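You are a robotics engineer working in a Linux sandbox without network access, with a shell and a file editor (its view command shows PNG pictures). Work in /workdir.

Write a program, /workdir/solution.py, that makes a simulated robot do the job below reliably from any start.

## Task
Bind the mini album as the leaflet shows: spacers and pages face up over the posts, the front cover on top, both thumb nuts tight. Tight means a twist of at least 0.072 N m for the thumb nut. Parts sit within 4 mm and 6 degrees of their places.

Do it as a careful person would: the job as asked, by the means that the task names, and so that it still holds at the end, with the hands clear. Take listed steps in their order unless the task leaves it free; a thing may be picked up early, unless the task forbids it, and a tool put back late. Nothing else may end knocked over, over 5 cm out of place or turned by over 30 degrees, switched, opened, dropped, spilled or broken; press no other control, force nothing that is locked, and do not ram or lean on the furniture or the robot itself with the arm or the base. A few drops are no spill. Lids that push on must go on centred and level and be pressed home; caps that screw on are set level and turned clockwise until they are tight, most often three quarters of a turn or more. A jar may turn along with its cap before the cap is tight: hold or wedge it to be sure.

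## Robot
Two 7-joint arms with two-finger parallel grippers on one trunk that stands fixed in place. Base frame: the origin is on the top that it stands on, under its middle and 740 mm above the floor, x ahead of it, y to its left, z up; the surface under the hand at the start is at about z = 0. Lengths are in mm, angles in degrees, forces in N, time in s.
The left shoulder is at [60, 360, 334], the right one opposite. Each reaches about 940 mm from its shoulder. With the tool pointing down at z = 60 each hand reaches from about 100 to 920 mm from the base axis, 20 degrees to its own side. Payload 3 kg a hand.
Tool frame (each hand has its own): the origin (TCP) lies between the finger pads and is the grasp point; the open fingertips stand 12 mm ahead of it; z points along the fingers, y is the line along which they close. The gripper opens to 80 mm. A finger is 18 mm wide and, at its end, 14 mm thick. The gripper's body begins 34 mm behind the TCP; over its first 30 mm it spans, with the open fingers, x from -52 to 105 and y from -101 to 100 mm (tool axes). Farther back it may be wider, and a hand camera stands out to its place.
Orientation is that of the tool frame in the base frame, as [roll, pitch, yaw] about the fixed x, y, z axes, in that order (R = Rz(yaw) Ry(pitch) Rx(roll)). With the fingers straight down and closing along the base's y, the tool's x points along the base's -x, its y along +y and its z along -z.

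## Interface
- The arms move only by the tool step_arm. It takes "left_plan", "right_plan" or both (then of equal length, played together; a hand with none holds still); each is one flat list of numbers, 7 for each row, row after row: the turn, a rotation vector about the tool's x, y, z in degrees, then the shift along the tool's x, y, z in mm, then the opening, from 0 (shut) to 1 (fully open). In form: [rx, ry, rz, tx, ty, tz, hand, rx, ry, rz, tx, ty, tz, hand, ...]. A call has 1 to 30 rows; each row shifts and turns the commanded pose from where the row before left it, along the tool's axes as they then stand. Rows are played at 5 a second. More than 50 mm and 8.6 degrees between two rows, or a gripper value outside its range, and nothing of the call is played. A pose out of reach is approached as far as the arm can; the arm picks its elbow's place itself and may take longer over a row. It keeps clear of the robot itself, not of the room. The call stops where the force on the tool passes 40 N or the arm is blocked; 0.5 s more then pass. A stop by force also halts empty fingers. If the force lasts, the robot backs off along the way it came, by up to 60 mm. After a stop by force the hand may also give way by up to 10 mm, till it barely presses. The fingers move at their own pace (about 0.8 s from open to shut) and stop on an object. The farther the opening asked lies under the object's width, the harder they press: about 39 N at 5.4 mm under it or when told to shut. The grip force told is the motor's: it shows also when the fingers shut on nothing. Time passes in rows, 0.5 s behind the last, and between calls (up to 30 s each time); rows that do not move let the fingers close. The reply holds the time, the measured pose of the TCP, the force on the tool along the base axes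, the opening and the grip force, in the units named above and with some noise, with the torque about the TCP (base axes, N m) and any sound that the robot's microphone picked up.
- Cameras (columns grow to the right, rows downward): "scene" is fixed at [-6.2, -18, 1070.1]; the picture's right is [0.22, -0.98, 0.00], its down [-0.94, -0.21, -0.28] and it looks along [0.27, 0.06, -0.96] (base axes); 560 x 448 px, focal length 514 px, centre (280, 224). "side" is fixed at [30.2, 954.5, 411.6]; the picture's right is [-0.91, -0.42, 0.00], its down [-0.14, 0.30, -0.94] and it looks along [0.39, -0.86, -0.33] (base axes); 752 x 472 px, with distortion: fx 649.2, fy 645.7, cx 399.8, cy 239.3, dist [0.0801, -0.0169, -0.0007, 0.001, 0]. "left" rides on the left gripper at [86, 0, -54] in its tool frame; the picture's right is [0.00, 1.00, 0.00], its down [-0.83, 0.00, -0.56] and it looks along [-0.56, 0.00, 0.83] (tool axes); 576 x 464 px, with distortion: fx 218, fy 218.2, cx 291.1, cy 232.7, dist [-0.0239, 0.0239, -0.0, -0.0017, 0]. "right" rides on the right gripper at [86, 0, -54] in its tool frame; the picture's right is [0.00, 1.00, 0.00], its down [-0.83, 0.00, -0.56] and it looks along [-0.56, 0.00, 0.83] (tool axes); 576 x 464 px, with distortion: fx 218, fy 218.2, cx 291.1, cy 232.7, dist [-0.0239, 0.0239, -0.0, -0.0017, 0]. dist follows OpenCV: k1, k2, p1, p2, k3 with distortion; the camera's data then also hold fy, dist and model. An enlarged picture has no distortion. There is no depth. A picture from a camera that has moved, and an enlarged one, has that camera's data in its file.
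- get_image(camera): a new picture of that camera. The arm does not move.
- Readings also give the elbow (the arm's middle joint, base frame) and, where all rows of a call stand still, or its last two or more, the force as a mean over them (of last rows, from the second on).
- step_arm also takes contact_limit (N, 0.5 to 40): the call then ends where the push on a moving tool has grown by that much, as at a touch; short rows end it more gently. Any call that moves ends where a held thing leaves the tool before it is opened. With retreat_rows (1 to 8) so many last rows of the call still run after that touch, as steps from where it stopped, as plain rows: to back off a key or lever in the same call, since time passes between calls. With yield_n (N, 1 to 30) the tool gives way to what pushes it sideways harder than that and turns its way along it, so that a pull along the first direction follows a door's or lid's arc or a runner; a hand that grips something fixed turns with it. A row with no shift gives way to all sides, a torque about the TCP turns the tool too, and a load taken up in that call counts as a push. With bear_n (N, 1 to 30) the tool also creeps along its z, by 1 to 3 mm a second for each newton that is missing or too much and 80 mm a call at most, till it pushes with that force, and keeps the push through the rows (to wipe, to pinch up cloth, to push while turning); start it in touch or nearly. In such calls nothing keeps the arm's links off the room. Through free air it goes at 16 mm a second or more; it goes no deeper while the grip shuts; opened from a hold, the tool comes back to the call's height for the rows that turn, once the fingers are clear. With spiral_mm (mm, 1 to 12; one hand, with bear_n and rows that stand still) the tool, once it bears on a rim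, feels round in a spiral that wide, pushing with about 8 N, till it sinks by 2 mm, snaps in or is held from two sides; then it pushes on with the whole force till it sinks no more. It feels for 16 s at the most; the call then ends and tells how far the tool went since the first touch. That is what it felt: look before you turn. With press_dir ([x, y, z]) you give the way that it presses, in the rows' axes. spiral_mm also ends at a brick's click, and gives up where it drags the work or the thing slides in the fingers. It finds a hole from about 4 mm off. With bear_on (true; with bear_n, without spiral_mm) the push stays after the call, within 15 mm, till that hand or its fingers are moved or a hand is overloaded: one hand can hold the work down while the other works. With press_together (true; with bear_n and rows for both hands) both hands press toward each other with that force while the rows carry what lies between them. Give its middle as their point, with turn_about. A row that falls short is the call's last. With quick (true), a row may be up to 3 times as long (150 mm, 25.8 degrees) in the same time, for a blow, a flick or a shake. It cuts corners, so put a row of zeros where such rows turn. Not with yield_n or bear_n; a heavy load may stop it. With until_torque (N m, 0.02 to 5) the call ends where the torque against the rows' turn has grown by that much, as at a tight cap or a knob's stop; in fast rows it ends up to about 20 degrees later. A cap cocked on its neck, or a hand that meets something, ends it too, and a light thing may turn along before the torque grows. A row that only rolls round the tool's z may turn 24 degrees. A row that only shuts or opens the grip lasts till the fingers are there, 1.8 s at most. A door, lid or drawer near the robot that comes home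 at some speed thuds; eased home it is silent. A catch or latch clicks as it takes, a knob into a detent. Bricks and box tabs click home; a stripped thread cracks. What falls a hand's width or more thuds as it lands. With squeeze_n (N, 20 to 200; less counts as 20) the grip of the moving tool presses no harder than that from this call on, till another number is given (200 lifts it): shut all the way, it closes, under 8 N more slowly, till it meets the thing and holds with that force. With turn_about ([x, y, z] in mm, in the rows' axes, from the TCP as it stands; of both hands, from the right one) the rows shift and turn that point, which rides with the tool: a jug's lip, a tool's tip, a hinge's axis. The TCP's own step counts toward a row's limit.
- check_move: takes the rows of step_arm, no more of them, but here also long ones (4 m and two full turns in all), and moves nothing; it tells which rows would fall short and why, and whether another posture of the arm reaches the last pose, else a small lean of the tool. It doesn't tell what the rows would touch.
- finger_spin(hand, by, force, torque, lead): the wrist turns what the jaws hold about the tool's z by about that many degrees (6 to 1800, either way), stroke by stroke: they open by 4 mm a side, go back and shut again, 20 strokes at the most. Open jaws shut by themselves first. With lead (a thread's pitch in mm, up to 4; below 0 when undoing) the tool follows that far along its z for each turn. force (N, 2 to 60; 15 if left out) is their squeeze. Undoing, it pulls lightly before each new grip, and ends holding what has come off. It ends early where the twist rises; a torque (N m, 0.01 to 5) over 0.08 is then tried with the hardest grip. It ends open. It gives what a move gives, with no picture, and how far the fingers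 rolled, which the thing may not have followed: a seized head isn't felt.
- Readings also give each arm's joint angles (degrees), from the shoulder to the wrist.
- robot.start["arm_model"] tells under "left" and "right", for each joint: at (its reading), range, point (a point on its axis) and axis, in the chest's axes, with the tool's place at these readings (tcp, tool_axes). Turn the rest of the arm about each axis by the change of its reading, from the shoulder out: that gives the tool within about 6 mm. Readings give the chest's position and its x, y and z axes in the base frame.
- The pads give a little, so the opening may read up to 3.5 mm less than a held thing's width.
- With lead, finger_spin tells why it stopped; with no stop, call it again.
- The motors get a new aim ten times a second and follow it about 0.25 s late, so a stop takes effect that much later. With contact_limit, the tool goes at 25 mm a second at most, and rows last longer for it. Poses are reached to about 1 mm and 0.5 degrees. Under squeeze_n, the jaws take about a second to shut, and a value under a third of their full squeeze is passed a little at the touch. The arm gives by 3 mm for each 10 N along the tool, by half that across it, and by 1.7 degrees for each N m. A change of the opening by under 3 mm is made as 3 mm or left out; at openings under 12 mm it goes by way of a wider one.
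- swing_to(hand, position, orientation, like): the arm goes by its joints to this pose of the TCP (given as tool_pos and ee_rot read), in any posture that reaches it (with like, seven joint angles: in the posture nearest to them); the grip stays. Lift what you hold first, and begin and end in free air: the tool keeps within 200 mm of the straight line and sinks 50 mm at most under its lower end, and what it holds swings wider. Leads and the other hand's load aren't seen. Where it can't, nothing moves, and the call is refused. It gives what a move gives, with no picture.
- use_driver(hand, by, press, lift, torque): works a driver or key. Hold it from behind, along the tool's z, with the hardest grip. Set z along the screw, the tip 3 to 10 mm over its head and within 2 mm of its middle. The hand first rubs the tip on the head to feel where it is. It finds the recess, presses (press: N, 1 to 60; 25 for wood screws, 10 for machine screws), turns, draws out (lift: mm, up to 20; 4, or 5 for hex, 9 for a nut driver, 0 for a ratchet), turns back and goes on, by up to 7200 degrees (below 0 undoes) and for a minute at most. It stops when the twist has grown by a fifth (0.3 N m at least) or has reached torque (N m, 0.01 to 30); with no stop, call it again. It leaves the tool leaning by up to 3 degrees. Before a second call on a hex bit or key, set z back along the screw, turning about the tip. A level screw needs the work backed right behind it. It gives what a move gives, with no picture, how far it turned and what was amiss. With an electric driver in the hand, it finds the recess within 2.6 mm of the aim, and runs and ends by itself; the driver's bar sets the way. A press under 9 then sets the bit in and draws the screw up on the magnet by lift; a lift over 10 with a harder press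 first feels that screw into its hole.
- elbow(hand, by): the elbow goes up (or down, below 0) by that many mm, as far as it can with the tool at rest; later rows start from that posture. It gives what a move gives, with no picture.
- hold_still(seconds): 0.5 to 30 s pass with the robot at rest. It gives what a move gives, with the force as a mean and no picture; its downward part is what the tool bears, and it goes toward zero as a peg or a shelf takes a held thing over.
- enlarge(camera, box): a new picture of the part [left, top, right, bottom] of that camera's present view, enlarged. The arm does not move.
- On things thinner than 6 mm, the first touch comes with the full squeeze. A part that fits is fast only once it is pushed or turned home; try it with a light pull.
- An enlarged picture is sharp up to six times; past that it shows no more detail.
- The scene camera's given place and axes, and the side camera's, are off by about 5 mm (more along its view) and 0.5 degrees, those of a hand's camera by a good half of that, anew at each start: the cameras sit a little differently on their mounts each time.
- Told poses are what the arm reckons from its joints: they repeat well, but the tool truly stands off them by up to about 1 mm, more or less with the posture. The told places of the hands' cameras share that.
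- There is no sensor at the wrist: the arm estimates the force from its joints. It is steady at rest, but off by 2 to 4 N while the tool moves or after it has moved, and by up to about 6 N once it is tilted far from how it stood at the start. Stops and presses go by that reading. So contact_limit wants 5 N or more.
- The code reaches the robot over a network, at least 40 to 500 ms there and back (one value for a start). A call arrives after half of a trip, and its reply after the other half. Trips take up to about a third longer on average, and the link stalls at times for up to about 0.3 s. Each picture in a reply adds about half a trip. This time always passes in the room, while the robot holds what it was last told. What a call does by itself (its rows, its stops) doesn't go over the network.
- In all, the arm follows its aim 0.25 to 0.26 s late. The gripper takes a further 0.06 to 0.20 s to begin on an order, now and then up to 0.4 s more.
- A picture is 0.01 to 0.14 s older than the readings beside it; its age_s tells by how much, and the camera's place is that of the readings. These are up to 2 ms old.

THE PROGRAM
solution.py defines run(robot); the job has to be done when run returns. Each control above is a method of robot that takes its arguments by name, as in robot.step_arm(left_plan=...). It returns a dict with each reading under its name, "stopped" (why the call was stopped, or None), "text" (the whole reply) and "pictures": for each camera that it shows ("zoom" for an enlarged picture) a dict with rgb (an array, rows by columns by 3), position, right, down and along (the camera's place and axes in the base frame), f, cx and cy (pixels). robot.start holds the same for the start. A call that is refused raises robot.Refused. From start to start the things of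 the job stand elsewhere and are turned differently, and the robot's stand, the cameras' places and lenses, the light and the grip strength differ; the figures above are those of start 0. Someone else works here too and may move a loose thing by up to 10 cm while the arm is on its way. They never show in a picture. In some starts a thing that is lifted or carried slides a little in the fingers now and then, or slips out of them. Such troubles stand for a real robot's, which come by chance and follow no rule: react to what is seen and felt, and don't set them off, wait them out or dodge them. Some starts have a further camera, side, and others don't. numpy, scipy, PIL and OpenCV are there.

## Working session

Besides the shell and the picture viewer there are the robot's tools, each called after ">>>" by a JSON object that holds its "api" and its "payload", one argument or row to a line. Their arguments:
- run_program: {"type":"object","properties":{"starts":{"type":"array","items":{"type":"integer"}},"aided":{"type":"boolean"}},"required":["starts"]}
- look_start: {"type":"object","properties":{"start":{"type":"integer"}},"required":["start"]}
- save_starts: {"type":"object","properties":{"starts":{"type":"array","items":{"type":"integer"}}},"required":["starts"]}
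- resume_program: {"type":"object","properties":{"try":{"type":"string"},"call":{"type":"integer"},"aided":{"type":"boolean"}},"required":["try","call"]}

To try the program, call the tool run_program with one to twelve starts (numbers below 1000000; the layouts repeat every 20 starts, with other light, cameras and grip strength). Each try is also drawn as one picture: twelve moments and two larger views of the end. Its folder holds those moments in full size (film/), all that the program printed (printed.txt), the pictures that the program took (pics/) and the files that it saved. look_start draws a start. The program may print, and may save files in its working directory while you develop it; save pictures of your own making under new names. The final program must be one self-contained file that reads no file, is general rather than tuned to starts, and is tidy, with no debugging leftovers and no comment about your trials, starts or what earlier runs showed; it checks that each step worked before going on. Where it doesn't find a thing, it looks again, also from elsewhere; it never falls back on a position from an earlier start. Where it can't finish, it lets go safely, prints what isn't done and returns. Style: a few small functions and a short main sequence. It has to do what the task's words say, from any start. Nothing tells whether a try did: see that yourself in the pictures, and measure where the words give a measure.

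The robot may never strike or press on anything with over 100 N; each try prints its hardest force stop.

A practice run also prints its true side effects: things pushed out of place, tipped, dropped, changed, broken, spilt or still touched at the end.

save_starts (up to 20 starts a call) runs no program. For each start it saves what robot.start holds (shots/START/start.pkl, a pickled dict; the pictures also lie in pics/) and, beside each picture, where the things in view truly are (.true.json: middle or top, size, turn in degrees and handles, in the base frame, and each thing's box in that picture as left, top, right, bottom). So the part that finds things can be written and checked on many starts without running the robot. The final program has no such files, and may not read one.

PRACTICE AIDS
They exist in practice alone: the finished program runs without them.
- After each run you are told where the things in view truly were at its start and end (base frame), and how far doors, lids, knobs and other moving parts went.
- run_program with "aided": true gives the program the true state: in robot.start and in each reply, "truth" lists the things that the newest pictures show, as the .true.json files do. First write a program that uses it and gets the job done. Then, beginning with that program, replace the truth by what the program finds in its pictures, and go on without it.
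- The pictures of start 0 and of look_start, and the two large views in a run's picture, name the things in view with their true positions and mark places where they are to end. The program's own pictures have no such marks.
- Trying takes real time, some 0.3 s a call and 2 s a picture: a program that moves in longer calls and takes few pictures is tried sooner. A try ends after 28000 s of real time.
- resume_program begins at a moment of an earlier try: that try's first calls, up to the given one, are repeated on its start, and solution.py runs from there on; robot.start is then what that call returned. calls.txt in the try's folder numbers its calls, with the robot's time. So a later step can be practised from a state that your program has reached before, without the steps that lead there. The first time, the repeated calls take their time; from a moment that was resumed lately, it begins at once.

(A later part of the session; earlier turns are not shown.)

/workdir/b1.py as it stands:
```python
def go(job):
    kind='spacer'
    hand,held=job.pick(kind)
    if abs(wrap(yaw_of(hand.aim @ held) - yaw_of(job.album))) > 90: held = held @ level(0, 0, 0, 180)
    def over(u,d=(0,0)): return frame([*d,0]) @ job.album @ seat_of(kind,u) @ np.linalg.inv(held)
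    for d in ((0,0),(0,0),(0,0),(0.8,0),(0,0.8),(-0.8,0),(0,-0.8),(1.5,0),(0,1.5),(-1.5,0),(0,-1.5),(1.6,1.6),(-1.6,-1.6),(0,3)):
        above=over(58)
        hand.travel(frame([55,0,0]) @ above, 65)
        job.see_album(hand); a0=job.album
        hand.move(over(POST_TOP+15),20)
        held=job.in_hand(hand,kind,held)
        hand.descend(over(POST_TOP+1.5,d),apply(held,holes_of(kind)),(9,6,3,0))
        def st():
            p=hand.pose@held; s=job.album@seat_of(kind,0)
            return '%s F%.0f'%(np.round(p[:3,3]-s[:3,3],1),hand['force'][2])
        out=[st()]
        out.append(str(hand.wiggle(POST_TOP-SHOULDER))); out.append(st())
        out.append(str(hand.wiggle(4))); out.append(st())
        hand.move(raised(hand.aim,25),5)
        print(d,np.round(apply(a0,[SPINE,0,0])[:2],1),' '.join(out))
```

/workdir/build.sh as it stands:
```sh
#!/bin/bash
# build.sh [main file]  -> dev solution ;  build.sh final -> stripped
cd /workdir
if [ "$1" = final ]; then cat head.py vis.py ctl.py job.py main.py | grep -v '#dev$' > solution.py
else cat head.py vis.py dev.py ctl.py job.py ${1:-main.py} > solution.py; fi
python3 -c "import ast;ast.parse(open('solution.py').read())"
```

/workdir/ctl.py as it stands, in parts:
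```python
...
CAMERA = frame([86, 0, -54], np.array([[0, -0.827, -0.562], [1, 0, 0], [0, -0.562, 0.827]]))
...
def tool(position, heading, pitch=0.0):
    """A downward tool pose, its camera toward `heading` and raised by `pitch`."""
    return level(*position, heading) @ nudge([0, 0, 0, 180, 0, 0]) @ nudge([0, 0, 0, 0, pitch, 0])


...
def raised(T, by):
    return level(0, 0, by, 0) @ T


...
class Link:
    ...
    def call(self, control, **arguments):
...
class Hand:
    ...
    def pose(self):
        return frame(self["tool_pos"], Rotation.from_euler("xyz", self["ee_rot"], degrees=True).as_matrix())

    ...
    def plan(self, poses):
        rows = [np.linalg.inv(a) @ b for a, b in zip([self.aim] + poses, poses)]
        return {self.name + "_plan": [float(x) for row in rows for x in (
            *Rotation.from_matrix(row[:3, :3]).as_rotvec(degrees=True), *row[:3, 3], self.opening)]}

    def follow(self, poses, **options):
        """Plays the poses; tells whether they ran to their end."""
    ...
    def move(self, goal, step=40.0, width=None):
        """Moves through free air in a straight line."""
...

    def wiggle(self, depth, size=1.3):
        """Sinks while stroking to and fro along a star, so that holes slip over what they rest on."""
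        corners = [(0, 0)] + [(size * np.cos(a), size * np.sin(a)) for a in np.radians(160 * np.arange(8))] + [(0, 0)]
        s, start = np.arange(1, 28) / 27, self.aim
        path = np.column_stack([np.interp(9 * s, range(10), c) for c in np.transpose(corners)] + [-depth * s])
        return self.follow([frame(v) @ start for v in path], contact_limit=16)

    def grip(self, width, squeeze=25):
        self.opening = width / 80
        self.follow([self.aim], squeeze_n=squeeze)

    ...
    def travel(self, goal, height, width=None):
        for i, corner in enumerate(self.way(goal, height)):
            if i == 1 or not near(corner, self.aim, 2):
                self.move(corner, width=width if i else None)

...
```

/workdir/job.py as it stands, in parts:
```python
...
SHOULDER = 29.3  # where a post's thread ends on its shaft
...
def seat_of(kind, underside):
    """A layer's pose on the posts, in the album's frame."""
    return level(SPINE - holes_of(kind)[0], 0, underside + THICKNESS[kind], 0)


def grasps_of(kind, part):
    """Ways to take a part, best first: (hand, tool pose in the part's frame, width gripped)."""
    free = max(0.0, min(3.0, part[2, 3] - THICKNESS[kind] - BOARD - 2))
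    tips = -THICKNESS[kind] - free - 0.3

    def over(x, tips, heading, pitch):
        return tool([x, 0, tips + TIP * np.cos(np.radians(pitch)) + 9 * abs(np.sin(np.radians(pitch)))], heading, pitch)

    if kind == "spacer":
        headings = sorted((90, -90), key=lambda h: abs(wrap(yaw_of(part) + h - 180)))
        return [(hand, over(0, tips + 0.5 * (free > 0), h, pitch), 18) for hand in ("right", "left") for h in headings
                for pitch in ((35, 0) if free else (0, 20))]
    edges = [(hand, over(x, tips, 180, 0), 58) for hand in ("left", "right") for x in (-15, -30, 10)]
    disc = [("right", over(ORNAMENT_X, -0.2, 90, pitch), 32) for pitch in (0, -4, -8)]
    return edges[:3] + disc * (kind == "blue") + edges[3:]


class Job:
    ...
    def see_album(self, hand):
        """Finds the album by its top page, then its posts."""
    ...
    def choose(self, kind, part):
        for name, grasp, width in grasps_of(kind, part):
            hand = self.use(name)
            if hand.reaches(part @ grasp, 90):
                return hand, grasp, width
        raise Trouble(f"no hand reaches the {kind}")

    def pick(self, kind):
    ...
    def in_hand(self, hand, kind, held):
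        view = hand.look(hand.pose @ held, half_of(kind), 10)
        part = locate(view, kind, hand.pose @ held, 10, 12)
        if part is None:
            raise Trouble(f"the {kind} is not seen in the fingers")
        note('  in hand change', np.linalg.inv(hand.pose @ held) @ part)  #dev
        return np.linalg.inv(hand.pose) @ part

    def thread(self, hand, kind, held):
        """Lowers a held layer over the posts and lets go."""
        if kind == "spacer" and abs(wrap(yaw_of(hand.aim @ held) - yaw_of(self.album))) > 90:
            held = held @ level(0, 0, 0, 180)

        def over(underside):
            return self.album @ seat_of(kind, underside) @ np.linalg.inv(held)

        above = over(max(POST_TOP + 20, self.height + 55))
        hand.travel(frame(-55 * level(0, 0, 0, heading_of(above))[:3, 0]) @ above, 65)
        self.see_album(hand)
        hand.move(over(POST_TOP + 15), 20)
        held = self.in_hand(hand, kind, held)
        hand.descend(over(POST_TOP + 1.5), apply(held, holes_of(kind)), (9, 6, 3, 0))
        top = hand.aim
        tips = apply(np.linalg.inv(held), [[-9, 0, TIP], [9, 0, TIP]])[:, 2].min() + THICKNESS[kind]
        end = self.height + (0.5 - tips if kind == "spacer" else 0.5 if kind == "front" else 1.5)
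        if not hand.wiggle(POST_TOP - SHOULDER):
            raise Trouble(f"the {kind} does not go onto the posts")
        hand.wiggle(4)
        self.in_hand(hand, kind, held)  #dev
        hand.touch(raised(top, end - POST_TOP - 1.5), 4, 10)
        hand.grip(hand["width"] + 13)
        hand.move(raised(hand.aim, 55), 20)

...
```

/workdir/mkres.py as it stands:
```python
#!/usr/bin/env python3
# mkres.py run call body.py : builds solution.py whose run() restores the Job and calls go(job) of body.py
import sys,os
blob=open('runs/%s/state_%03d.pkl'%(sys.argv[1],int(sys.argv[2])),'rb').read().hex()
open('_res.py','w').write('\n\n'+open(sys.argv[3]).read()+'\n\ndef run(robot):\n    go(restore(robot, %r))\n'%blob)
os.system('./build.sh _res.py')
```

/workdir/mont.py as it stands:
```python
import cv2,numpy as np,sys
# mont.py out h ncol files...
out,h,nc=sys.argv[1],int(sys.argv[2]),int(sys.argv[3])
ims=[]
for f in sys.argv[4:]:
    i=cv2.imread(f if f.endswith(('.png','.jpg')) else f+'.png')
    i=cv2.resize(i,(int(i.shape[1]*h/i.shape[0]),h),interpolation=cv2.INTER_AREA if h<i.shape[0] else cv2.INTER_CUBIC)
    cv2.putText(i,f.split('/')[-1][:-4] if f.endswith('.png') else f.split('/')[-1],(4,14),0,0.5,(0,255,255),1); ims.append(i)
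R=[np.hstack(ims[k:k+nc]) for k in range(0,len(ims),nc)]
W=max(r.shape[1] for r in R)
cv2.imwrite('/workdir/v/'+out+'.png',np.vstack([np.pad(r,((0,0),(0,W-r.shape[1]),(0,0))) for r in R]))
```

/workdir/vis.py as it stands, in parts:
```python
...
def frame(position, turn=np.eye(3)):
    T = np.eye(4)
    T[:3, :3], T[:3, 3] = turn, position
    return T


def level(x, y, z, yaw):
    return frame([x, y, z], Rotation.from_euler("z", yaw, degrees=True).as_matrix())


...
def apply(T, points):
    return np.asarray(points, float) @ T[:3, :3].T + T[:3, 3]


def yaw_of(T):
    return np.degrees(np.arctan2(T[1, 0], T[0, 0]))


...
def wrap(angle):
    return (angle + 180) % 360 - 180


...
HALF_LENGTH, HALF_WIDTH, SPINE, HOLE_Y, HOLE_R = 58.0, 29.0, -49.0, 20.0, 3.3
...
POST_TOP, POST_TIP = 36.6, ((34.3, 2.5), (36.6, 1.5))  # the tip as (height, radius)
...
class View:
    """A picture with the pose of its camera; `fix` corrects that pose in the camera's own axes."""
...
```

```bash
cd /workdir && sed -i "s/'\\\\n\\\\ndef run(robot):\\\\n    go(restore(robot, %r))\\\\n'%blob/'\\\\n\\\\nBLOB=%r\\\\ndef run(robot):\\\\n    go(restore(robot, BLOB))\\\\n'%blob/" mkres.py && tail -2 mkres.py && grep '^(' runs/010_start0/printed.txt | cut -c1-200; tail -42 runs/010_start0/log.txt | grep -v locate | cut -c1-250
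```

```text
open('_res.py','w').write('\n\n'+open(sys.argv[3]).read()+'\n\nBLOB=%r\ndef run(robot):\n    go(restore(robot, BLOB))\n'%blob)
os.system('./build.sh _res.py')
(0, 0) [359.6 155.7] [ 0.1  0.2 38. ] F1 True [-0.2  0.5 30.3] F1 True [-0.3  1.  26.9] F-2
(0, 0) [359.8 156.2] [ 0.1 -0.1 38.4] F-1 True [ 0.7  0.9 31. ] F2 True [-0.2 -0.1 27.6] F0
(0, 0) [360.5 157.1] [-0.1 -0.7 38.1] F2 True [ 0.8  0.3 30.8] F1 True [ 1.2  0.5 30. ] F8
(0.8, 0) [360.7 157.6] [ 0.6 -0.1 38.2] F0 True [ 0.9  0.3 30.3] F1 True [ 0.8  0.2 27.1] F1
(0, 0.8) [361.7 157.8] [-0.   1.4 38.3] F1 True [-0.   0.5 31.7] F0 True [ 0.4  0.8 27.7] F-1
(-0.8, 0) [362.4 158.8] [-0.2  0.3 38.9] F1 True [-0.6  0.9 31.7] F0 True [-0.4  1.1 27.9] F0
(0, -0.8) [362.2 159.5] [-0.1 -0.5 37.8] F2 False [-0.6 -2.1 32.7] F-2 True [-0.9 -1.8 29. ] F2
  posts 0.92 [0.0 -0.1 -0.0 y-0.2 t0.0] album [361.9 109.8 0.1 y-90.6 t0.0]
#100 step_arm R  [363.5, 160.2, 68.7] [-1.1, 1.7, 0.7] 17.10 21.20 0.19 [34, 45, 21, 96, 14, 64, 44]
#101 enlarge R 
  in hand change [0.2 0.2 -0.1 y-0.1 t0.0]
#102 step_arm R  [362.8, 160.1, 64.5] [0.1, -0.1, 2.1] 17.10 21.80 -0.02 [34, 45, 21, 96, 14, 63, 44]
#103 step_arm R  [362.3, 159.0, 59.4] [-0.2, 0.9, 1.8] 17.10 21.40 0.21 [35, 46, 21, 96, 14, 63, 44]
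#104 step_arm R  [362.4, 157.9, 55.8] [-0.7, 1.5, 2.4] 17.10 21.10 0.22 [35, 46, 21, 96, 14, 63, 44]
#105 step_arm R  [362.9, 158.7, 53.5] [-1.1, 2.1, 0.6] 17.10 21.20 0.29 [35, 46, 21, 96, 14, 62, 44]
  descend miss [-0.58, -0.31, -0.82]
#106 step_arm R {'contact_limit': 16} [362.5, 159.3, 46.3] [-0.2, 1.4, 0.3] 17.10 21.20 0.16 [35, 47, 20, 96, 14, 62, 43]
#107 step_arm R {'contact_limit': 16} [362.7, 159.5, 42.5] [0.6, 0.3, 0.5] 17.10 21.40 0.11 [35, 48, 20, 96, 14, 62, 43]
#108 step_arm R  [361.9, 158.5, 67.6] [-0.6, 0.1, -0.8] 17.10 21.40 0.01 [34, 45, 21, 97, 14, 63, 44]
#109 step_arm R  [418.3, 160.0, 75.6] [-0.4, 2.5, 0.2] 17.10 20.90 0.17 [33, 50, 19, 85, 12, 71, 43]
#110 enlarge R 
  posts 0.94 [0.0 -0.1 -0.0 y-0.2 t0.0] album [361.6 110.6 -0.0 y-90.7 t0.0]
#111 step_arm R  [363.4, 161.4, 69.4] [1.1, -0.4, 0.2] 17.10 21.20 -0.07 [35, 45, 21, 96, 14, 64, 44]
#112 step_arm R  [362.9, 158.4, 65.5] [-0.6, 2.3, 1.8] 17.10 21.40 0.10 [34, 45, 21, 97, 15, 63, 44]
#113 enlarge R 
  in hand change [-0.1 -0.2 0.1 y-0.1 t0.0]
#114 step_arm R  [363.3, 157.7, 61.3] [-1.8, 0.3, 0.9] 17.10 21.20 0.06 [34, 45, 21, 97, 14, 63, 44]
#115 step_arm R  [363.0, 158.7, 58.1] [0.2, 0.1, 2.1] 17.10 21.10 -0.02 [35, 46, 21, 96, 14, 63, 44]
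#116 step_arm R  [363.1, 158.2, 55.6] [-2.0, -0.5, 1.7] 17.10 21.90 0.04 [35, 46, 21, 96, 14, 62, 44]
#117 step_arm R  [363.0, 158.6, 52.1] [-2.2, 0.8, 1.5] 17.10 21.50 0.17 [35, 46, 20, 96, 14, 62, 44]
  descend miss [0.11, -0.32, 0.31]
#118 step_arm R {'contact_limit': 16} [362.5, 157.0, 47.0] [0.8, 2.2, -1.5] 0.00 0.00 0.26 [35, 47, 20, 96, 14, 62, 43] stopped in row 22 (right hand): the held thing left the tool; the commanded pose is now the measured one
#119 step_arm R {'contact_limit': 16} [362.2, 157.3, 43.3] [-0.4, 3.0, 1.6] 0.00 6.60 0.11 [35, 47, 20, 96, 14, 62, 43]
#120 step_arm R  [362.3, 157.0, 68.8] [-0.6, 1.1, -1.1] 0.00 6.10 0.09 [34, 44, 21, 97, 15, 63, 44]
#121 step_arm R  [418.5, 158.5, 72.1] [-0.9, 0.3, 1.0] 0.00 6.00 0.08 [33, 50, 19, 86, 12, 70, 43]
#122 enlarge R 
  posts 0.80 [-0.5 -0.1 -0.0 y1.2 t0.0] album [363.0 110.4 0.1 y-89.6 t0.0]
#123 step_arm R  [363.1, 159.3, 66.6] [0.2, 2.7, 1.1] 0.00 6.10 0.30 [35, 45, 21, 96, 14, 64, 43]
#124 enlarge R 
```

```bash
cd /workdir && grep -E "change" runs/010_start0/log.txt | cut -c1-100;  grep -E "change" runs/009_start0/log.txt | cut -c18-100 | tr '\n' ' '; python3 mont.py m 300 4 $(grep -B3 change runs/010_start0/log.txt | grep enlarge | sed 's/#\([0-9]*\).*/\1/' | xargs printf 'runs/010_start0/c%03d.jpg ')
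```

```text
  in hand change [-1.1 -0.5 0.6 y-0.1 t0.0]
  in hand change [0.5 -0.0 0.1 y0.0 t0.0]
  in hand change [0.1 0.3 0.5 y-0.1 t0.0]
  in hand change [-0.7 0.4 -2.2 y-0.1 t0.0]
  in hand change [0.3 -0.5 -0.8 y0.1 t0.0]
  in hand change [0.2 0.2 -0.1 y-0.1 t0.0]
  in hand change [-0.1 -0.2 0.1 y-0.1 t0.0]
[-0.5 -0.5 0.4 y0.1 t1.0] [-0.2 -0.1 0.1 y-0.1 t0.0] [0.3 -0.7 -0.5 y-0.2 t0.0] [-0.3 0.4 0.6 y0.1 t0.0] [-0.4 0.5 0.5 y-0.0 t0.0] [-0.1 0.0 0.3 y0.1 t0.0] [0.1 -0.3 -0.4 y-0.0 t0.0] [-0.0 0.3 0.5 y0.1 t0.0] [-0.0 0.5 1.0 y0.1 t0.0] [0.0 -0.5 -0.7 y-0.2 t5.7] [-0.5 -0.6 0.0 y-0.2 t5.3] [0.5 0.2 -0.3 y0.3 t0.0] [0.5 0.2 -0.1 y0.0 t0.0] [-0.1 0.1 0.1 y0.1 t0.0] [-0.1 -0.1 -0.2 y0.1 t0.0] [0.1 -0.1 -0.1 y0.1 t0.0] 
```

View /workdir/v/m.png

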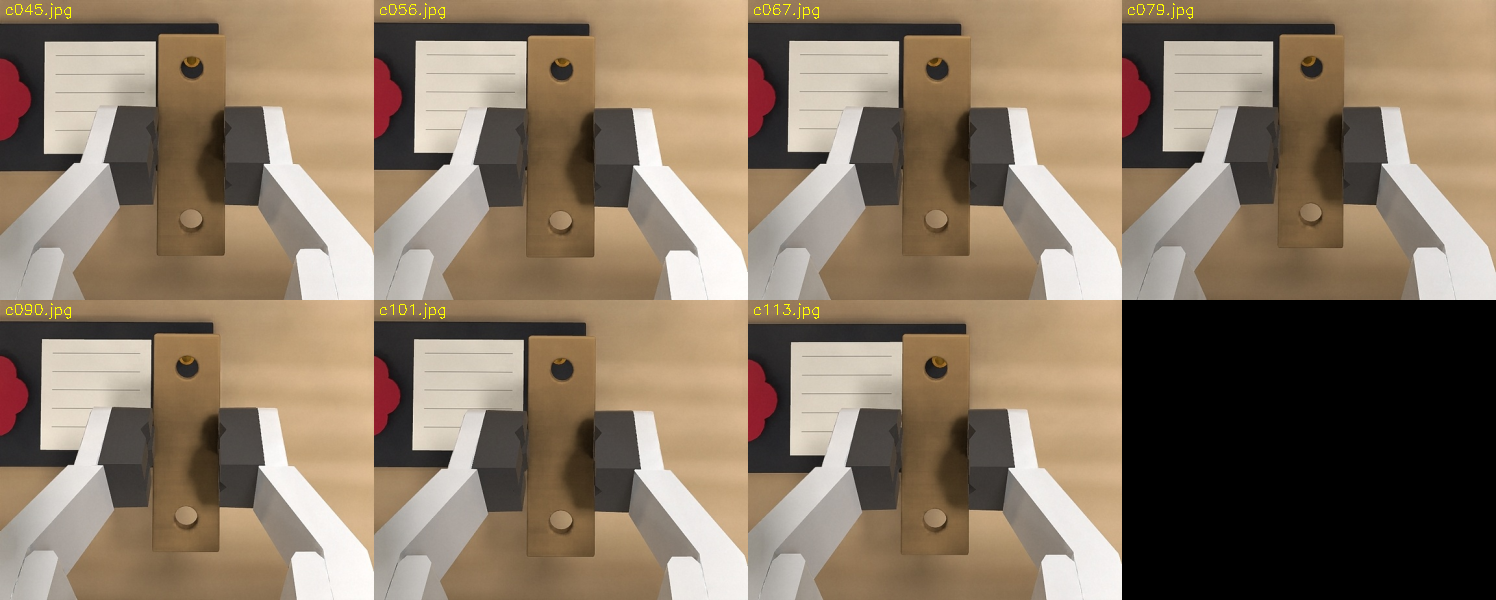

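```bash
cd /workdir && python3 - <<'E'
s=open('ctl.py').read()
i=s.index('    def wiggle('); j=s.index('    def grip(')
s=s[:i]+'''    def wiggle(self, depth, size, angles):
        """Sinks while stroking to and fro between points of a circle, so that holes slip over what they rest on."""
        corners = [(0, 0)] + [(size * np.cos(a), size * np.sin(a)) for a in np.radians(angles)] + [(0, 0)]
        s, start = np.linspace(0, 1, 3 * len(corners) - 2)[1:], self.aim
        path = [np.interp(s, np.linspace(0, 1, len(corners)), c) for c in np.transpose(corners)] + [-depth * s]
        return self.follow([frame(v) @ start for v in np.transpose(path)], contact_limit=16)

'''+s[j:]
open('ctl.py','w').write(s)
s=open('b1.py').read()
s=s.replace("hand.wiggle(POST_TOP-SHOULDER)","hand.wiggle(POST_TOP-SHOULDER,1.8,160*np.arange(8))").replace("hand.wiggle(4)","hand.wiggle(4,2.5,yaw_of(job.album)+np.array([0,180,20,200,-20,160,0,180,0]))")
s=s.replace("        print(d,","        if hand['width']<10: print('lost'); break\n        print(d,")
s=s.replace("for d in ((0,0),(0,0),(0,0),","for d in ((0,0),")
open('b1.py','w').write(s)
s=open('job.py').read()
s=s.replace("def grasps_of(kind, part):","def grasps_of(kind, part, depth):").replace("min(3.0, part[2, 3]","min(depth, part[2, 3]").replace("in grasps_of(kind, part):","in grasps_of(kind, part, np.clip(26 - self.height, 2.7, 5)):").replace("tips + 0.5 * (free > 0)","tips")
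s=s.replace("hand.wiggle(POST_TOP - SHOULDER)","hand.wiggle(POST_TOP - SHOULDER, 1.8, 160 * np.arange(8))").replace("hand.wiggle(4)","hand.wiggle(4, 2.5, yaw_of(self.album) + np.array([0, 180, 20, 200, -20, 160, 0, 180, 0]))")
open('job.py','w').write(s)
E
python3 mkres.py 008_start0 31 b1.py
```

```text
(no output)
```

>>> {"api": "resume_program", "payload": {
  "try": "008_start0",
  "call": 31
}}

```text
start 0: the program ran to its end; ended at 372 s after 150 calls; force stops 0; side effects: album spacer0 is still touched; picture: runs/011_start0/film.png
truly, at the start (base frame, mm): album back cover middle [359.0, 105.0, 18.0], turned 173.0 degrees; spacer strip middle [221.0, -115.0, 16.0], turned -80.0 degrees; pink album page middle [365.0, 336.0, 17.0], turned -85.0 degrees; spacer strip middle [230.0, -164.0, 16.0], turned -80.0 degrees; yellow album page middle [331.0, -160.0, 17.0], turned -80.0 degrees; spacer strip middle [239.0, -213.0, 16.0], turned -80.0 degrees; green album page middle [457.0, 420.0, 17.0], turned -85.0 degrees; spacer strip middle [247.0, -262.0, 16.0], turned -80.0 degrees; blue album page middle [261.0, 372.0, 17.0], turned -85.0 degrees; spacer strip middle [256.0, -312.0, 16.0], turned -80.0 degrees; album front cover middle [432.0, -159.0, 16.0], turned -80.0 degrees; thumb nut middle [353.0, -284.0, 12.0], turned 100.0 degrees; thumb nut middle [412.0, -274.0, 12.0], turned 100.0 degrees; mini album leaflet middle [650.0, 108.0, 133.0], turned -90.0 degrees; mini album parts board middle [339.0, -206.0, 7.0], turned -80.0 degrees; mini album parts board middle [360.0, 385.0, 7.0], turned -85.0 degrees
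truly, at the end (base frame, mm): album back cover middle [366.0, 102.0, 18.0], turned -89.0 degrees; spacer strip middle [364.0, 155.0, 59.0], turned -89.0 degrees; pink album page middle [365.0, 336.0, 17.0], turned -85.0 degrees; spacer strip middle [230.0, -164.0, 16.0], turned -80.0 degrees; yellow album page middle [331.0, -160.0, 17.0], turned -80.0 degrees; spacer strip middle [239.0, -213.0, 16.0], turned -80.0 degrees; green album page middle [457.0, 420.0, 17.0], turned -85.0 degrees; spacer strip middle [247.0, -262.0, 16.0], turned -80.0 degrees; blue album page middle [261.0, 372.0, 17.0], turned -85.0 degrees; spacer strip middle [256.0, -312.0, 16.0], turned -80.0 degrees; album front cover middle [432.0, -159.0, 16.0], turned -80.0 degrees; thumb nut middle [353.0, -284.0, 12.0], turned 100.0 degrees; mini album parts board middle [360.0, 385.0, 7.0], turned -85.0 degrees; mini album leaflet middle [650.0, 108.0, 133.0], turned -90.0 degrees; mini album parts board middle [339.0, -206.0, 7.0], turned -80.0 degrees
(0, 0) [359.6 155.8] [ 0.3 -0.6 38.3] F2 True [ 0.4 -0.1 30.8] F0 True [ 0.1 -0.2 27.1] F1
(0.8, 0) [360.2 155. ] [ 1.  -0.1 37.7] F3 True [ 1.5 -0.2 30. ] F0 True [ 1.7 -0.  26.5] F0
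(0, 0.8) [362.2 154.9] [-0.6 -0.  38.3] F1 True [-0.1  0.3 31.2] F1 True [-0.2  0.8 27.1] F-0
(-0.8, 0) [362.4 154.9] [-1.1  0.3 38.3] F1 True [ 0.3  0.7 36.7] F12 True [-0.9 -0.5 26.9] F1
(0, -0.8) [361.8 154.3] [ 0.1 -0.6 37.8] F1 True [ 0.3 -0.9 31.6] F2 True [ 0.  -1.1 27. ] F0
(1.5, 0) [362. 153.] [ 1.1  0.  38.1] F2 True [ 1.7 -0.6 31.3] F1 True [ 2.3 -0.3 29.9] F8
(0, 1.5) [364.3 152.7] [-0.6  1.6 37.6] F1 False [ 0.9  2.1 37.7] F3 True [ 1.4  2.7 37.2] F8
(-1.5, 0) [364.8 153.6] [-1.2 -0.6 38.2] F1 True [-2.  -0.1 31.2] F1 True [-1.6 -0.3 26.8] F0
(0, -1.5) [363.6 152.8] [ 0.3 -1.4 38.1] F0 False [ 0.6 -0.2 37.3] F3 True [ 2.2  0.  37.2] F10
(1.6, 1.6) [363.6 153.9] [ 1.8  1.8 37.8] F2 False [ 2.9  3.  37.1] F3 True [ 3.9  3.6 37. ] F11
(-1.6, -1.6) [363.7 154.3] [-1.2 -1.3 37.9] F1 True [-0.9 -1.1 31.1] F-0 True [-0.9 -1.2 26.4] F1
(0, 3) [363.4 152.6] [-0.1  2.9 38.1] F0 False [ 0.7  3.4 37.1] F4 True [ 1.8  4.  36.6] F11
```

```bash
cd /workdir && cat > b1.py <<'E'
def go(job):
    kind='spacer'
    hand,held=job.pick(kind)
    if abs(wrap(yaw_of(hand.aim @ held) - yaw_of(job.album))) > 90: held = held @ level(0, 0, 0, 180)
    def over(u,d=(0,0)): return frame([*d,0]) @ job.album @ seat_of(kind,u) @ np.linalg.inv(held)
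    for d in ((0,0),(0.8,0),(0,0.8),(-0.8,0),(0,-0.8),(1.5,0),(0,1.5),(-1.5,0),(0,-1.5),(1.6,1.6),(-1.6,-1.6),(0,3)):
        above=over(58)
        hand.travel(frame([55,0,0]) @ above, 65)
        job.see_album(hand); a0=job.album
        hand.move(over(POST_TOP+15),20)
        held=job.in_hand(hand,kind,held)
        def st():
            p=hand.pose@held; s=job.album@seat_of(kind,0)
            return '%s F%.0f'%(np.round(p[:3,3]-s[:3,3],1),hand['force'][2])
        out=[]; off=np.zeros(3)
        for k in range(3):
            g=frame(off)@over(POST_TOP+1.5,d)
            hand.follow([raised(g,14),raised(g,14)]+[raised(g,h) for h in (12,10,8,6,4,2,0)])
            miss=apply(over(POST_TOP+1.5,d),held[:3,3])-apply(hand.pose,held[:3,3]); off=off+miss
            out.append('%.1f'%np.hypot(*miss[:2]))
        for k in range(3):
            r=job.link.call('step_arm',**hand.plan([hand.aim]*3),bear_n=8,spiral_mm=3,press_dir=[float(x) for x in hand.aim[:3,:3].T@[0,0,-1]])
            hand.aim=hand.pose; out.append(st())
            if (hand.pose@held)[2,3]<28: break
        hand.move(raised(hand.aim,55-hand.aim[2,3]+10),5)
        if hand['width']<10: print('lost'); break
        print(d,np.round(apply(a0,[SPINE,0,0])[:2],1),' '.join(out))
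E
python3 mkres.py 008_start0 31 b1.py
```

```text
(no output)
```

>>> {"api": "resume_program", "payload": {
  "try": "008_start0",
  "call": 31
}}

```text
start 0: the program ran to its end; ended at 452 s after 113 calls; force stops 0; side effects: none; picture: runs/012_start0/film.png
truly, at the start (base frame, mm): album back cover middle [359.0, 105.0, 18.0], turned 173.0 degrees; spacer strip middle [221.0, -115.0, 16.0], turned -80.0 degrees; pink album page middle [365.0, 336.0, 17.0], turned -85.0 degrees; spacer strip middle [230.0, -164.0, 16.0], turned -80.0 degrees; yellow album page middle [331.0, -160.0, 17.0], turned -80.0 degrees; spacer strip middle [239.0, -213.0, 16.0], turned -80.0 degrees; green album page middle [457.0, 420.0, 17.0], turned -85.0 degrees; spacer strip middle [247.0, -262.0, 16.0], turned -80.0 degrees; blue album page middle [261.0, 372.0, 17.0], turned -85.0 degrees; spacer strip middle [256.0, -312.0, 16.0], turned -80.0 degrees; album front cover middle [432.0, -159.0, 16.0], turned -80.0 degrees; thumb nut middle [353.0, -284.0, 12.0], turned 100.0 degrees; thumb nut middle [412.0, -274.0, 12.0], turned 100.0 degrees; mini album leaflet middle [650.0, 108.0, 133.0], turned -90.0 degrees; mini album parts board middle [339.0, -206.0, 7.0], turned -80.0 degrees; mini album parts board middle [360.0, 385.0, 7.0], turned -85.0 degrees
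truly, at the end (base frame, mm): album back cover middle [371.0, 109.0, 18.0], turned -81.0 degrees; spacer strip middle [363.0, 142.0, 5.0], turned 100.0 degrees; pink album page middle [365.0, 336.0, 17.0], turned -85.0 degrees; spacer strip middle [230.0, -164.0, 16.0], turned -80.0 degrees; yellow album page middle [331.0, -160.0, 17.0], turned -80.0 degrees; spacer strip middle [239.0, -213.0, 16.0], turned -80.0 degrees; green album page middle [457.0, 420.0, 17.0], turned -85.0 degrees; spacer strip middle [247.0, -262.0, 16.0], turned -80.0 degrees; blue album page middle [261.0, 372.0, 17.0], turned -85.0 degrees; spacer strip middle [256.0, -312.0, 16.0], turned -80.0 degrees; album front cover middle [432.0, -159.0, 16.0], turned -80.0 degrees; thumb nut middle [353.0, -284.0, 12.0], turned 100.0 degrees; mini album parts board middle [360.0, 385.0, 7.0], turned -85.0 degrees; mini album leaflet middle [650.0, 108.0, 133.0], turned -90.0 degrees; mini album parts board middle [339.0, -206.0, 7.0], turned -80.0 degrees
(0, 0) [359.8 155.7] 0.6 0.1 0.1 [3.9 0.6 7.8] F8
(0.8, 0) [364.1 155. ] 1.5 0.6 0.1 [-3.2 -2.6  8.2] F3
(0, 0.8) [360.7 153.2] 1.2 0.8 0.4 [-1.   0.3  7.8] F1
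(-0.8, 0) [360.  153.3] 0.4 0.5 0.3 [2.6 0.6 8.2] F8
(0, -0.8) [362.8 153.1] 1.4 0.2 0.2 [-4.4 -0.1  8.5] F-0
(1.5, 0) [358.8 153.2] 1.0 0.2 0.3 [ 1.8 -1.  29.3] F2 [-2.8  0.2  8.9] F0
(0, 1.5) [355.9 153.3] 0.3 0.2 0.5 [-0.3  0.5  9.6] F3
(-1.5, 0) [356.3 153.7] 1.1 0.3 0.6 [-1.8 -0.   9. ] F4
(0, -1.5) [354.4 154.1] 0.4 0.2 0.3 [ 3.4 -1.1  8.4] F7
(1.6, 1.6) [357.5 151.9] 2.3 0.5 0.3 [ 4.4  0.3 36.9] F9 [ 4.3  3.3 36.8] F8 [ 5.1  6.1 36.9] F8
lost
```

```bash
cd /workdir && grep bear_n runs/012_start0/log.txt | sed 's/{.*}//' | cut -c1-330 | head -30; grep change runs/012_start0/log.txt | cut -c18-60 | tr '\n' ' '
```

```text
#49 step_arm R  [364.3, 155.9, 18.2] [-2.8, 3.6, 7.8] 17.10 22.40 0.10 [35, 50, 20, 95, 13, 60, 42] the right tool went since the first touch: [3.1, 0.6, 0.0]
#58 step_arm R  [360.7, 152.0, 18.4] [0.6, 2.0, 2.9] 17.10 22.00 0.16 [35, 50, 20, 96, 13, 60, 42] the right tool went since the first touch: [-4.4, -2.8, -28.8] stopped in row 3 (right hand): it sank and bears again, or is held from two sides; the commanded pose is now the measured one
#67 step_arm R  [359.6, 153.2, 18.4] [-0.4, 0.8, 1.3] 17.10 22.40 0.07 [35, 50, 20, 96, 13, 60, 42] the right tool went since the first touch: [-1.0, -1.1, -28.8] stopped in row 3 (right hand): it sank and bears again, or is held from two sides; the commanded pose is now the measured one
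#76 step_arm R  [363.0, 153.7, 18.2] [-1.8, 3.8, 7.5] 17.10 22.40 0.21 [35, 50, 20, 95, 13, 60, 41] the right tool went since the first touch: [2.9, 0.3, 0.1]
#85 step_arm R  [358.7, 152.6, 18.3] [-0.2, 0.8, -0.2] 17.40 22.70 0.17 [36, 50, 20, 96, 13, 60, 42] the right tool went since the first touch: [-4.7, 0.1, -20.5] stopped in row 3 (right hand): it sank and bears again, or is held from two sides; the commanded pose is now the measured one
#94 step_arm R  [360.6, 151.5, 38.8] [0.5, 0.3, 2.1] 17.40 22.10 0.20 [35, 47, 20, 97, 14, 61, 41] the right tool went since the first touch: [0.7, -1.0, -6.8] stopped in row 3 (right hand): it sank and bears again, or is held from two sides; the commanded pose is now the measured one
#95 step_arm R  [356.0, 152.8, 18.4] [1.2, 0.5, 0.3] 17.40 23.10 0.22 [36, 50, 20, 96, 13, 60, 41] the right tool went since the first touch: [-4.9, 1.0, -20.4] stopped in row 3 (right hand): it sank and bears again, or is held from two sides; the commanded pose is now the measured one
#104 step_arm R  [356.3, 153.2, 18.5] [-0.6, -0.2, 2.9] 17.40 22.50 -0.03 [36, 50, 19, 96, 14, 60, 42] the right tool went since the first touch: [-0.4, -1.6, -28.0] stopped in row 3 (right hand): it sank and bears again, or is held from two sides; the commanded pose is now the measured one
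#113 step_arm R  [354.5, 153.6, 18.3] [-0.5, -0.7, 4.3] 17.40 22.90 -0.01 [36, 50, 19, 96, 13, 60, 41] the right tool went since the first touch: [-0.3, -0.1, -27.9] stopped in row 3 (right hand): it sank and bears again, or is held from two sides; the commanded pose is now the measured one
#122 step_arm R  [358.0, 152.9, 18.0] [0.5, 5.6, 6.7] 17.40 22.40 0.30 [36, 50, 19, 96, 14, 60, 41] the right tool went since the first touch: [3.5, -0.4, 0.0]
#131 step_arm R  [361.9, 151.5, 46.4] [2.4, 4.2, 8.8] 17.40 21.90 0.14 [35, 46, 20, 97, 14, 63, 41] the right tool went since the first touch: [2.4, -1.7, 0.0]
#132 step_arm R  [361.8, 154.6, 46.3] [-1.6, 1.5, 7.7] 17.40 22.50 0.10 [36, 48, 19, 95, 12, 65, 40] the right tool went since the first touch: [0.2, 2.9, 0.0]
#133 step_arm R  [362.6, 157.3, 46.4] [-3.2, 0.5, 8.2] 17.40 22.80 0.01 [36, 48, 20, 94, 12, 65, 40] the right tool went since the first touch: [0.7, 2.8, 0.0]
#142 step_arm R  [361.8, 156.8, 21.0] [-3.0, 4.4, 7.9] 0.00 14.60 0.21 [37, 52, 19, 91, 10, 65, 38] the right tool went since the first touch: [3.3, 0.6, 0.1]
[-0.5 -0.9 0.4 y0.0 t0.0] [-0.0 0.8 0.2 y-0.1 t0.0] [0.1 -0.1 -0.2 y0.2 t0.0] [0.2 -0.5 0.4 y0.2 t0.0] [-0.3 0.1 0.1 y-0.3 t0.0] [-0.2 0.3 0.6 y0.1 t0.0] [0.0 -0.7 0.3 y0.0 t0.0] [0.5 0.8 -0.5 y0.0 t0.0] [0.1 -0.3 -0.0 y0.0 t0.0] [-0.6 0.3 0.1 y-0.0 t0.0] [-0.2 -0.4 0.3 y0.2 t0.0] 
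```

```bash
cd /workdir && cat > t4.py <<'E'
import pickle,re,sys,numpy as np,cv2
exec(open('vis.py').read()); exec(open('ctl.py').read())
def note(*a): pass
def load(run,n,fix=np.eye(4)):
    p=pickle.load(open('runs/%s/c%03d.pkl'%(run,n),'rb')); p['rgb']=cv2.imread('runs/%s/c%03d.jpg'%(run,n))[:,:,::-1]; return View(p,fix)
if __name__=='__main__':
  run='012_start0'
  L=open('runs/%s/log.txt'%run).read().split('\n')
  fix=pickle.load(open('runs/008_start0/state_031.pkl','rb'))[2][1]['fix']
  for i,l in enumerate(L):
    if 'change' in l:
        j=max(k for k in range(i) if 'enlarge' in L[k]); n=int(L[j].split()[0][1:])
        pos=np.array(eval(re.search(r'\[.*?\]',L[j-1]).group(0)))
        v=load(run,n,fix); T=v.told@np.linalg.inv(CAMERA)
        x=[float(a) for a in re.search(r'\[(.*?) y',L[i-2]).group(1).split()]
        print(n,np.round(T[:3,3]-pos,2),np.round(apply(np.linalg.inv(T),x),2),l[17:40])
  print({k:x for k,x in v.picture.items() if k!='rgb'})
E
python3 t4.py
```

```text
45 [0.35 0.25 0.66] [-3.84  0.09  7.15] [-0.5 -0.9 0.4 y0.0 t0.
54 [1.14 0.29 1.  ] [-3.92  0.14  7.26] [-0.0 0.8 0.2 y-0.1 t0.
63 [1.07 0.21 0.89] [-3.97  0.14  7.34] [0.1 -0.1 -0.2 y0.2 t0.
72 [0.61 0.09 0.87] [-3.7   0.    7.01] [0.2 -0.5 0.4 y0.2 t0.0
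81 [0.69 0.31 1.04] [-3.68  0.11  6.99] [-0.3 0.1 0.1 y-0.3 t0.
90 [0.99 0.55 1.13] [-3.38  0.07  6.57] [-0.2 0.3 0.6 y0.1 t0.0
100 [0.28 0.5  1.4 ] [-3.36  0.1   6.55] [0.0 -0.7 0.3 y0.0 t0.0
109 [1.07 0.05 0.97] [-3.42  0.13  6.6 ] [0.5 0.8 -0.5 y0.0 t0.0
118 [ 0.76 -0.04  0.89] [-3.46  0.09  6.6 ] [0.1 -0.3 -0.0 y0.0 t0.
127 [0.98 0.62 0.99] [-3.46  0.06  6.6 ] [-0.6 0.3 0.1 y-0.0 t0.
138 [0.55 0.82 1.17] [-3.41  0.11  6.49] [-0.2 -0.4 0.3 y0.2 t0.
{'position': array([321.4, 151.6, 152.9]), 'right': array([-1.41e-01,  9.90e-01,  8.00e-04]), 'down': array([ 0.9899,  0.141 , -0.0154]), 'along': array([-0.0153, -0.0014, -0.9999]), 'f': 577.8, 'cx': 322.2, 'cy': -16.8, 'age_s': 0.045}
```

```bash
cd /workdir && python3 - <<'E'
import pickle,numpy as np
exec(open('vis.py').read())
for s in (0,1,5):
  d=pickle.load(open('shots/%d/start.pkl'%s,'rb'))
  for h in ('left','right'):
    T=frame(d[h+'_tool_pos'],Rotation.from_euler('xyz',d[h+'_ee_rot'],degrees=True).as_matrix())
    C=np.linalg.inv(T)@View(d['pictures'][h]).told
    print(np.round(C[:3,3],2),np.round(C[:3,2],4),np.round(C[:3,0],4))
E
cat > b2.py <<'E'
def go(job):
    hand=job.right
    g=tool([360,156,70],180,35)
    for d,step in (((55,0,20),40),((55,0,20),20),((0,0,14),2),((0,30,0),10),((0,0,0.8),1)):
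        hand.move(frame(d)@g); job.link.call('hold_still',seconds=1)
        hand.move(g,step); out=[hand.pose[:3,3]-g[:3,3]]
        r=job.link.call('enlarge',camera='right',box=[100,100,300,300])
        out.append((View(r['pictures']['zoom']).told@np.linalg.inv(CAMERA))[:3,3]-g[:3,3])
        for k in range(4):
            job.link.call('hold_still',seconds=0.5); out.append(hand.pose[:3,3]-g[:3,3])
        r=job.link.call('enlarge',camera='right',box=[100,100,300,300])
        out.append((View(r['pictures']['zoom']).told@np.linalg.inv(CAMERA))[:3,3]-g[:3,3])
        print(np.round(out,1).tolist())
    print(list(r), list(job.link.call('get_image',camera='right')))
    hand.move(raised(g,100))
    for by in (150,150):
      r=job.link.call('elbow',hand='left',by=by); print(r['left_joint angles'],r['left_elbow'],r['left_tool_pos'],r['stopped'])
E
python3 mkres.py 008_start0 31 b2.py
```

```text
[ 86.8  -1.  -55.3] [-5.621e-01  2.000e-04  8.270e-01] [ 2.e-04  1.e+00 -0.e+00]
[ 85.41   0.25 -54.9 ] [-5.611e-01  8.000e-04  8.277e-01] [ 1.e-03  1.e+00 -2.e-04]
[ 86.5  -0.9 -55.1] [-0.5624 -0.0011  0.8269] [-1.4e-03  1.0e+00  4.0e-04]
[ 85.3   0.3 -54.6] [-0.5625 -0.0009  0.8268] [-4.e-04  1.e+00  8.e-04]
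[ 87.    0.4 -55.2] [-5.616e-01  5.000e-04  8.273e-01] [ 1.e-04  1.e+00 -6.e-04]
[ 85.8  -1.  -55. ] [-5.612e-01  6.000e-04  8.277e-01] [ 0.e+00  1.e+00 -7.e-04]
```

>>> {"api": "resume_program", "payload": {
  "try": "008_start0",
  "call": 31
}}

```text
start 0: the program ran to its end; ended at 156 s after 49 calls; force stops 0; side effects: none; picture: runs/013_start0/film.png
truly, at the start (base frame, mm): album back cover middle [359.0, 105.0, 18.0], turned 173.0 degrees; spacer strip middle [221.0, -115.0, 16.0], turned -80.0 degrees; pink album page middle [365.0, 336.0, 17.0], turned -85.0 degrees; spacer strip middle [230.0, -164.0, 16.0], turned -80.0 degrees; yellow album page middle [331.0, -160.0, 17.0], turned -80.0 degrees; spacer strip middle [239.0, -213.0, 16.0], turned -80.0 degrees; green album page middle [457.0, 420.0, 17.0], turned -85.0 degrees; spacer strip middle [247.0, -262.0, 16.0], turned -80.0 degrees; blue album page middle [261.0, 372.0, 17.0], turned -85.0 degrees; spacer strip middle [256.0, -312.0, 16.0], turned -80.0 degrees; album front cover middle [432.0, -159.0, 16.0], turned -80.0 degrees; thumb nut middle [353.0, -284.0, 12.0], turned 100.0 degrees; thumb nut middle [412.0, -274.0, 12.0], turned 100.0 degrees; mini album leaflet middle [650.0, 108.0, 133.0], turned -90.0 degrees; mini album parts board middle [339.0, -206.0, 7.0], turned -80.0 degrees; mini album parts board middle [360.0, 385.0, 7.0], turned -85.0 degrees
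truly, at the end (base frame, mm): album back cover middle [360.0, 105.0, 18.0], turned -90.0 degrees; spacer strip middle [221.0, -115.0, 16.0], turned -80.0 degrees; pink album page middle [365.0, 336.0, 17.0], turned -85.0 degrees; spacer strip middle [230.0, -164.0, 16.0], turned -80.0 degrees; yellow album page middle [331.0, -160.0, 17.0], turned -80.0 degrees; spacer strip middle [239.0, -213.0, 16.0], turned -80.0 degrees; green album page middle [457.0, 420.0, 17.0], turned -85.0 degrees; spacer strip middle [247.0, -262.0, 16.0], turned -80.0 degrees; blue album page middle [261.0, 372.0, 17.0], turned -85.0 degrees; spacer strip middle [256.0, -312.0, 16.0], turned -80.0 degrees; album front cover middle [432.0, -159.0, 16.0], turned -80.0 degrees; thumb nut middle [353.0, -284.0, 12.0], turned 100.0 degrees; mini album parts board middle [360.0, 385.0, 7.0], turned -85.0 degrees; mini album leaflet middle [650.0, 108.0, 133.0], turned -90.0 degrees; mini album parts board middle [339.0, -206.0, 7.0], turned -80.0 degrees
[[0.3, 0.9, 0.3], [0.7, 0.5, 0.9], [0.3, 0.1, -0.3], [0.3, 0.1, -0.2], [0.3, 0.1, -0.2], [0.3, 0.1, -0.2], [1.1, 0.4, 0.8]]
[[0.4, 0.5, 0.4], [1.4, 0.8, 1.4], [0.7, 0.3, 0.3], [0.7, 0.3, 0.3], [0.7, 0.3, 0.3], [0.7, 0.3, 0.3], [1.4, 0.7, 1.1]]
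[[0.3, 0.6, 0.4], [0.9, 0.9, 1.5], [0.3, 0.6, 0.5], [0.3, 0.6, 0.4], [0.3, 0.6, 0.4], [0.3, 0.6, 0.4], [0.9, 1.0, 1.6]]
[[0.5, 0.2, 0.4], [1.2, 0.4, 1.3], [0.4, 0.2, 0.2], [0.4, 0.2, 0.2], [0.4, 0.2, 0.2], [0.4, 0.2, 0.2], [1.1, 0.6, 1.2]]
[[0.4, 0.3, 0.0], [1.1, 0.5, 1.0], [0.4, 0.3, 0.1], [0.4, 0.3, 0.1], [0.4, 0.3, 0.1], [0.4, 0.3, 0.1], [1.1, 0.6, 1.1]]
['stopped', 'text', '2.29 times; it has an f, cx and cy of its own', 'pictures'] ['stopped', 'text', 'taken', 'pictures']
[-36.4, -32.2, 12.8, 139.0, 6.9, 72.4, -7.4] [-10.2, 285.9, 644.0] [419.6, 499.9, 401.7] None
[-36.4, -32.2, 12.8, 139.0, 6.9, 72.4, -7.4] [-10.2, 285.9, 644.0] [419.6, 499.9, 401.7] None
```

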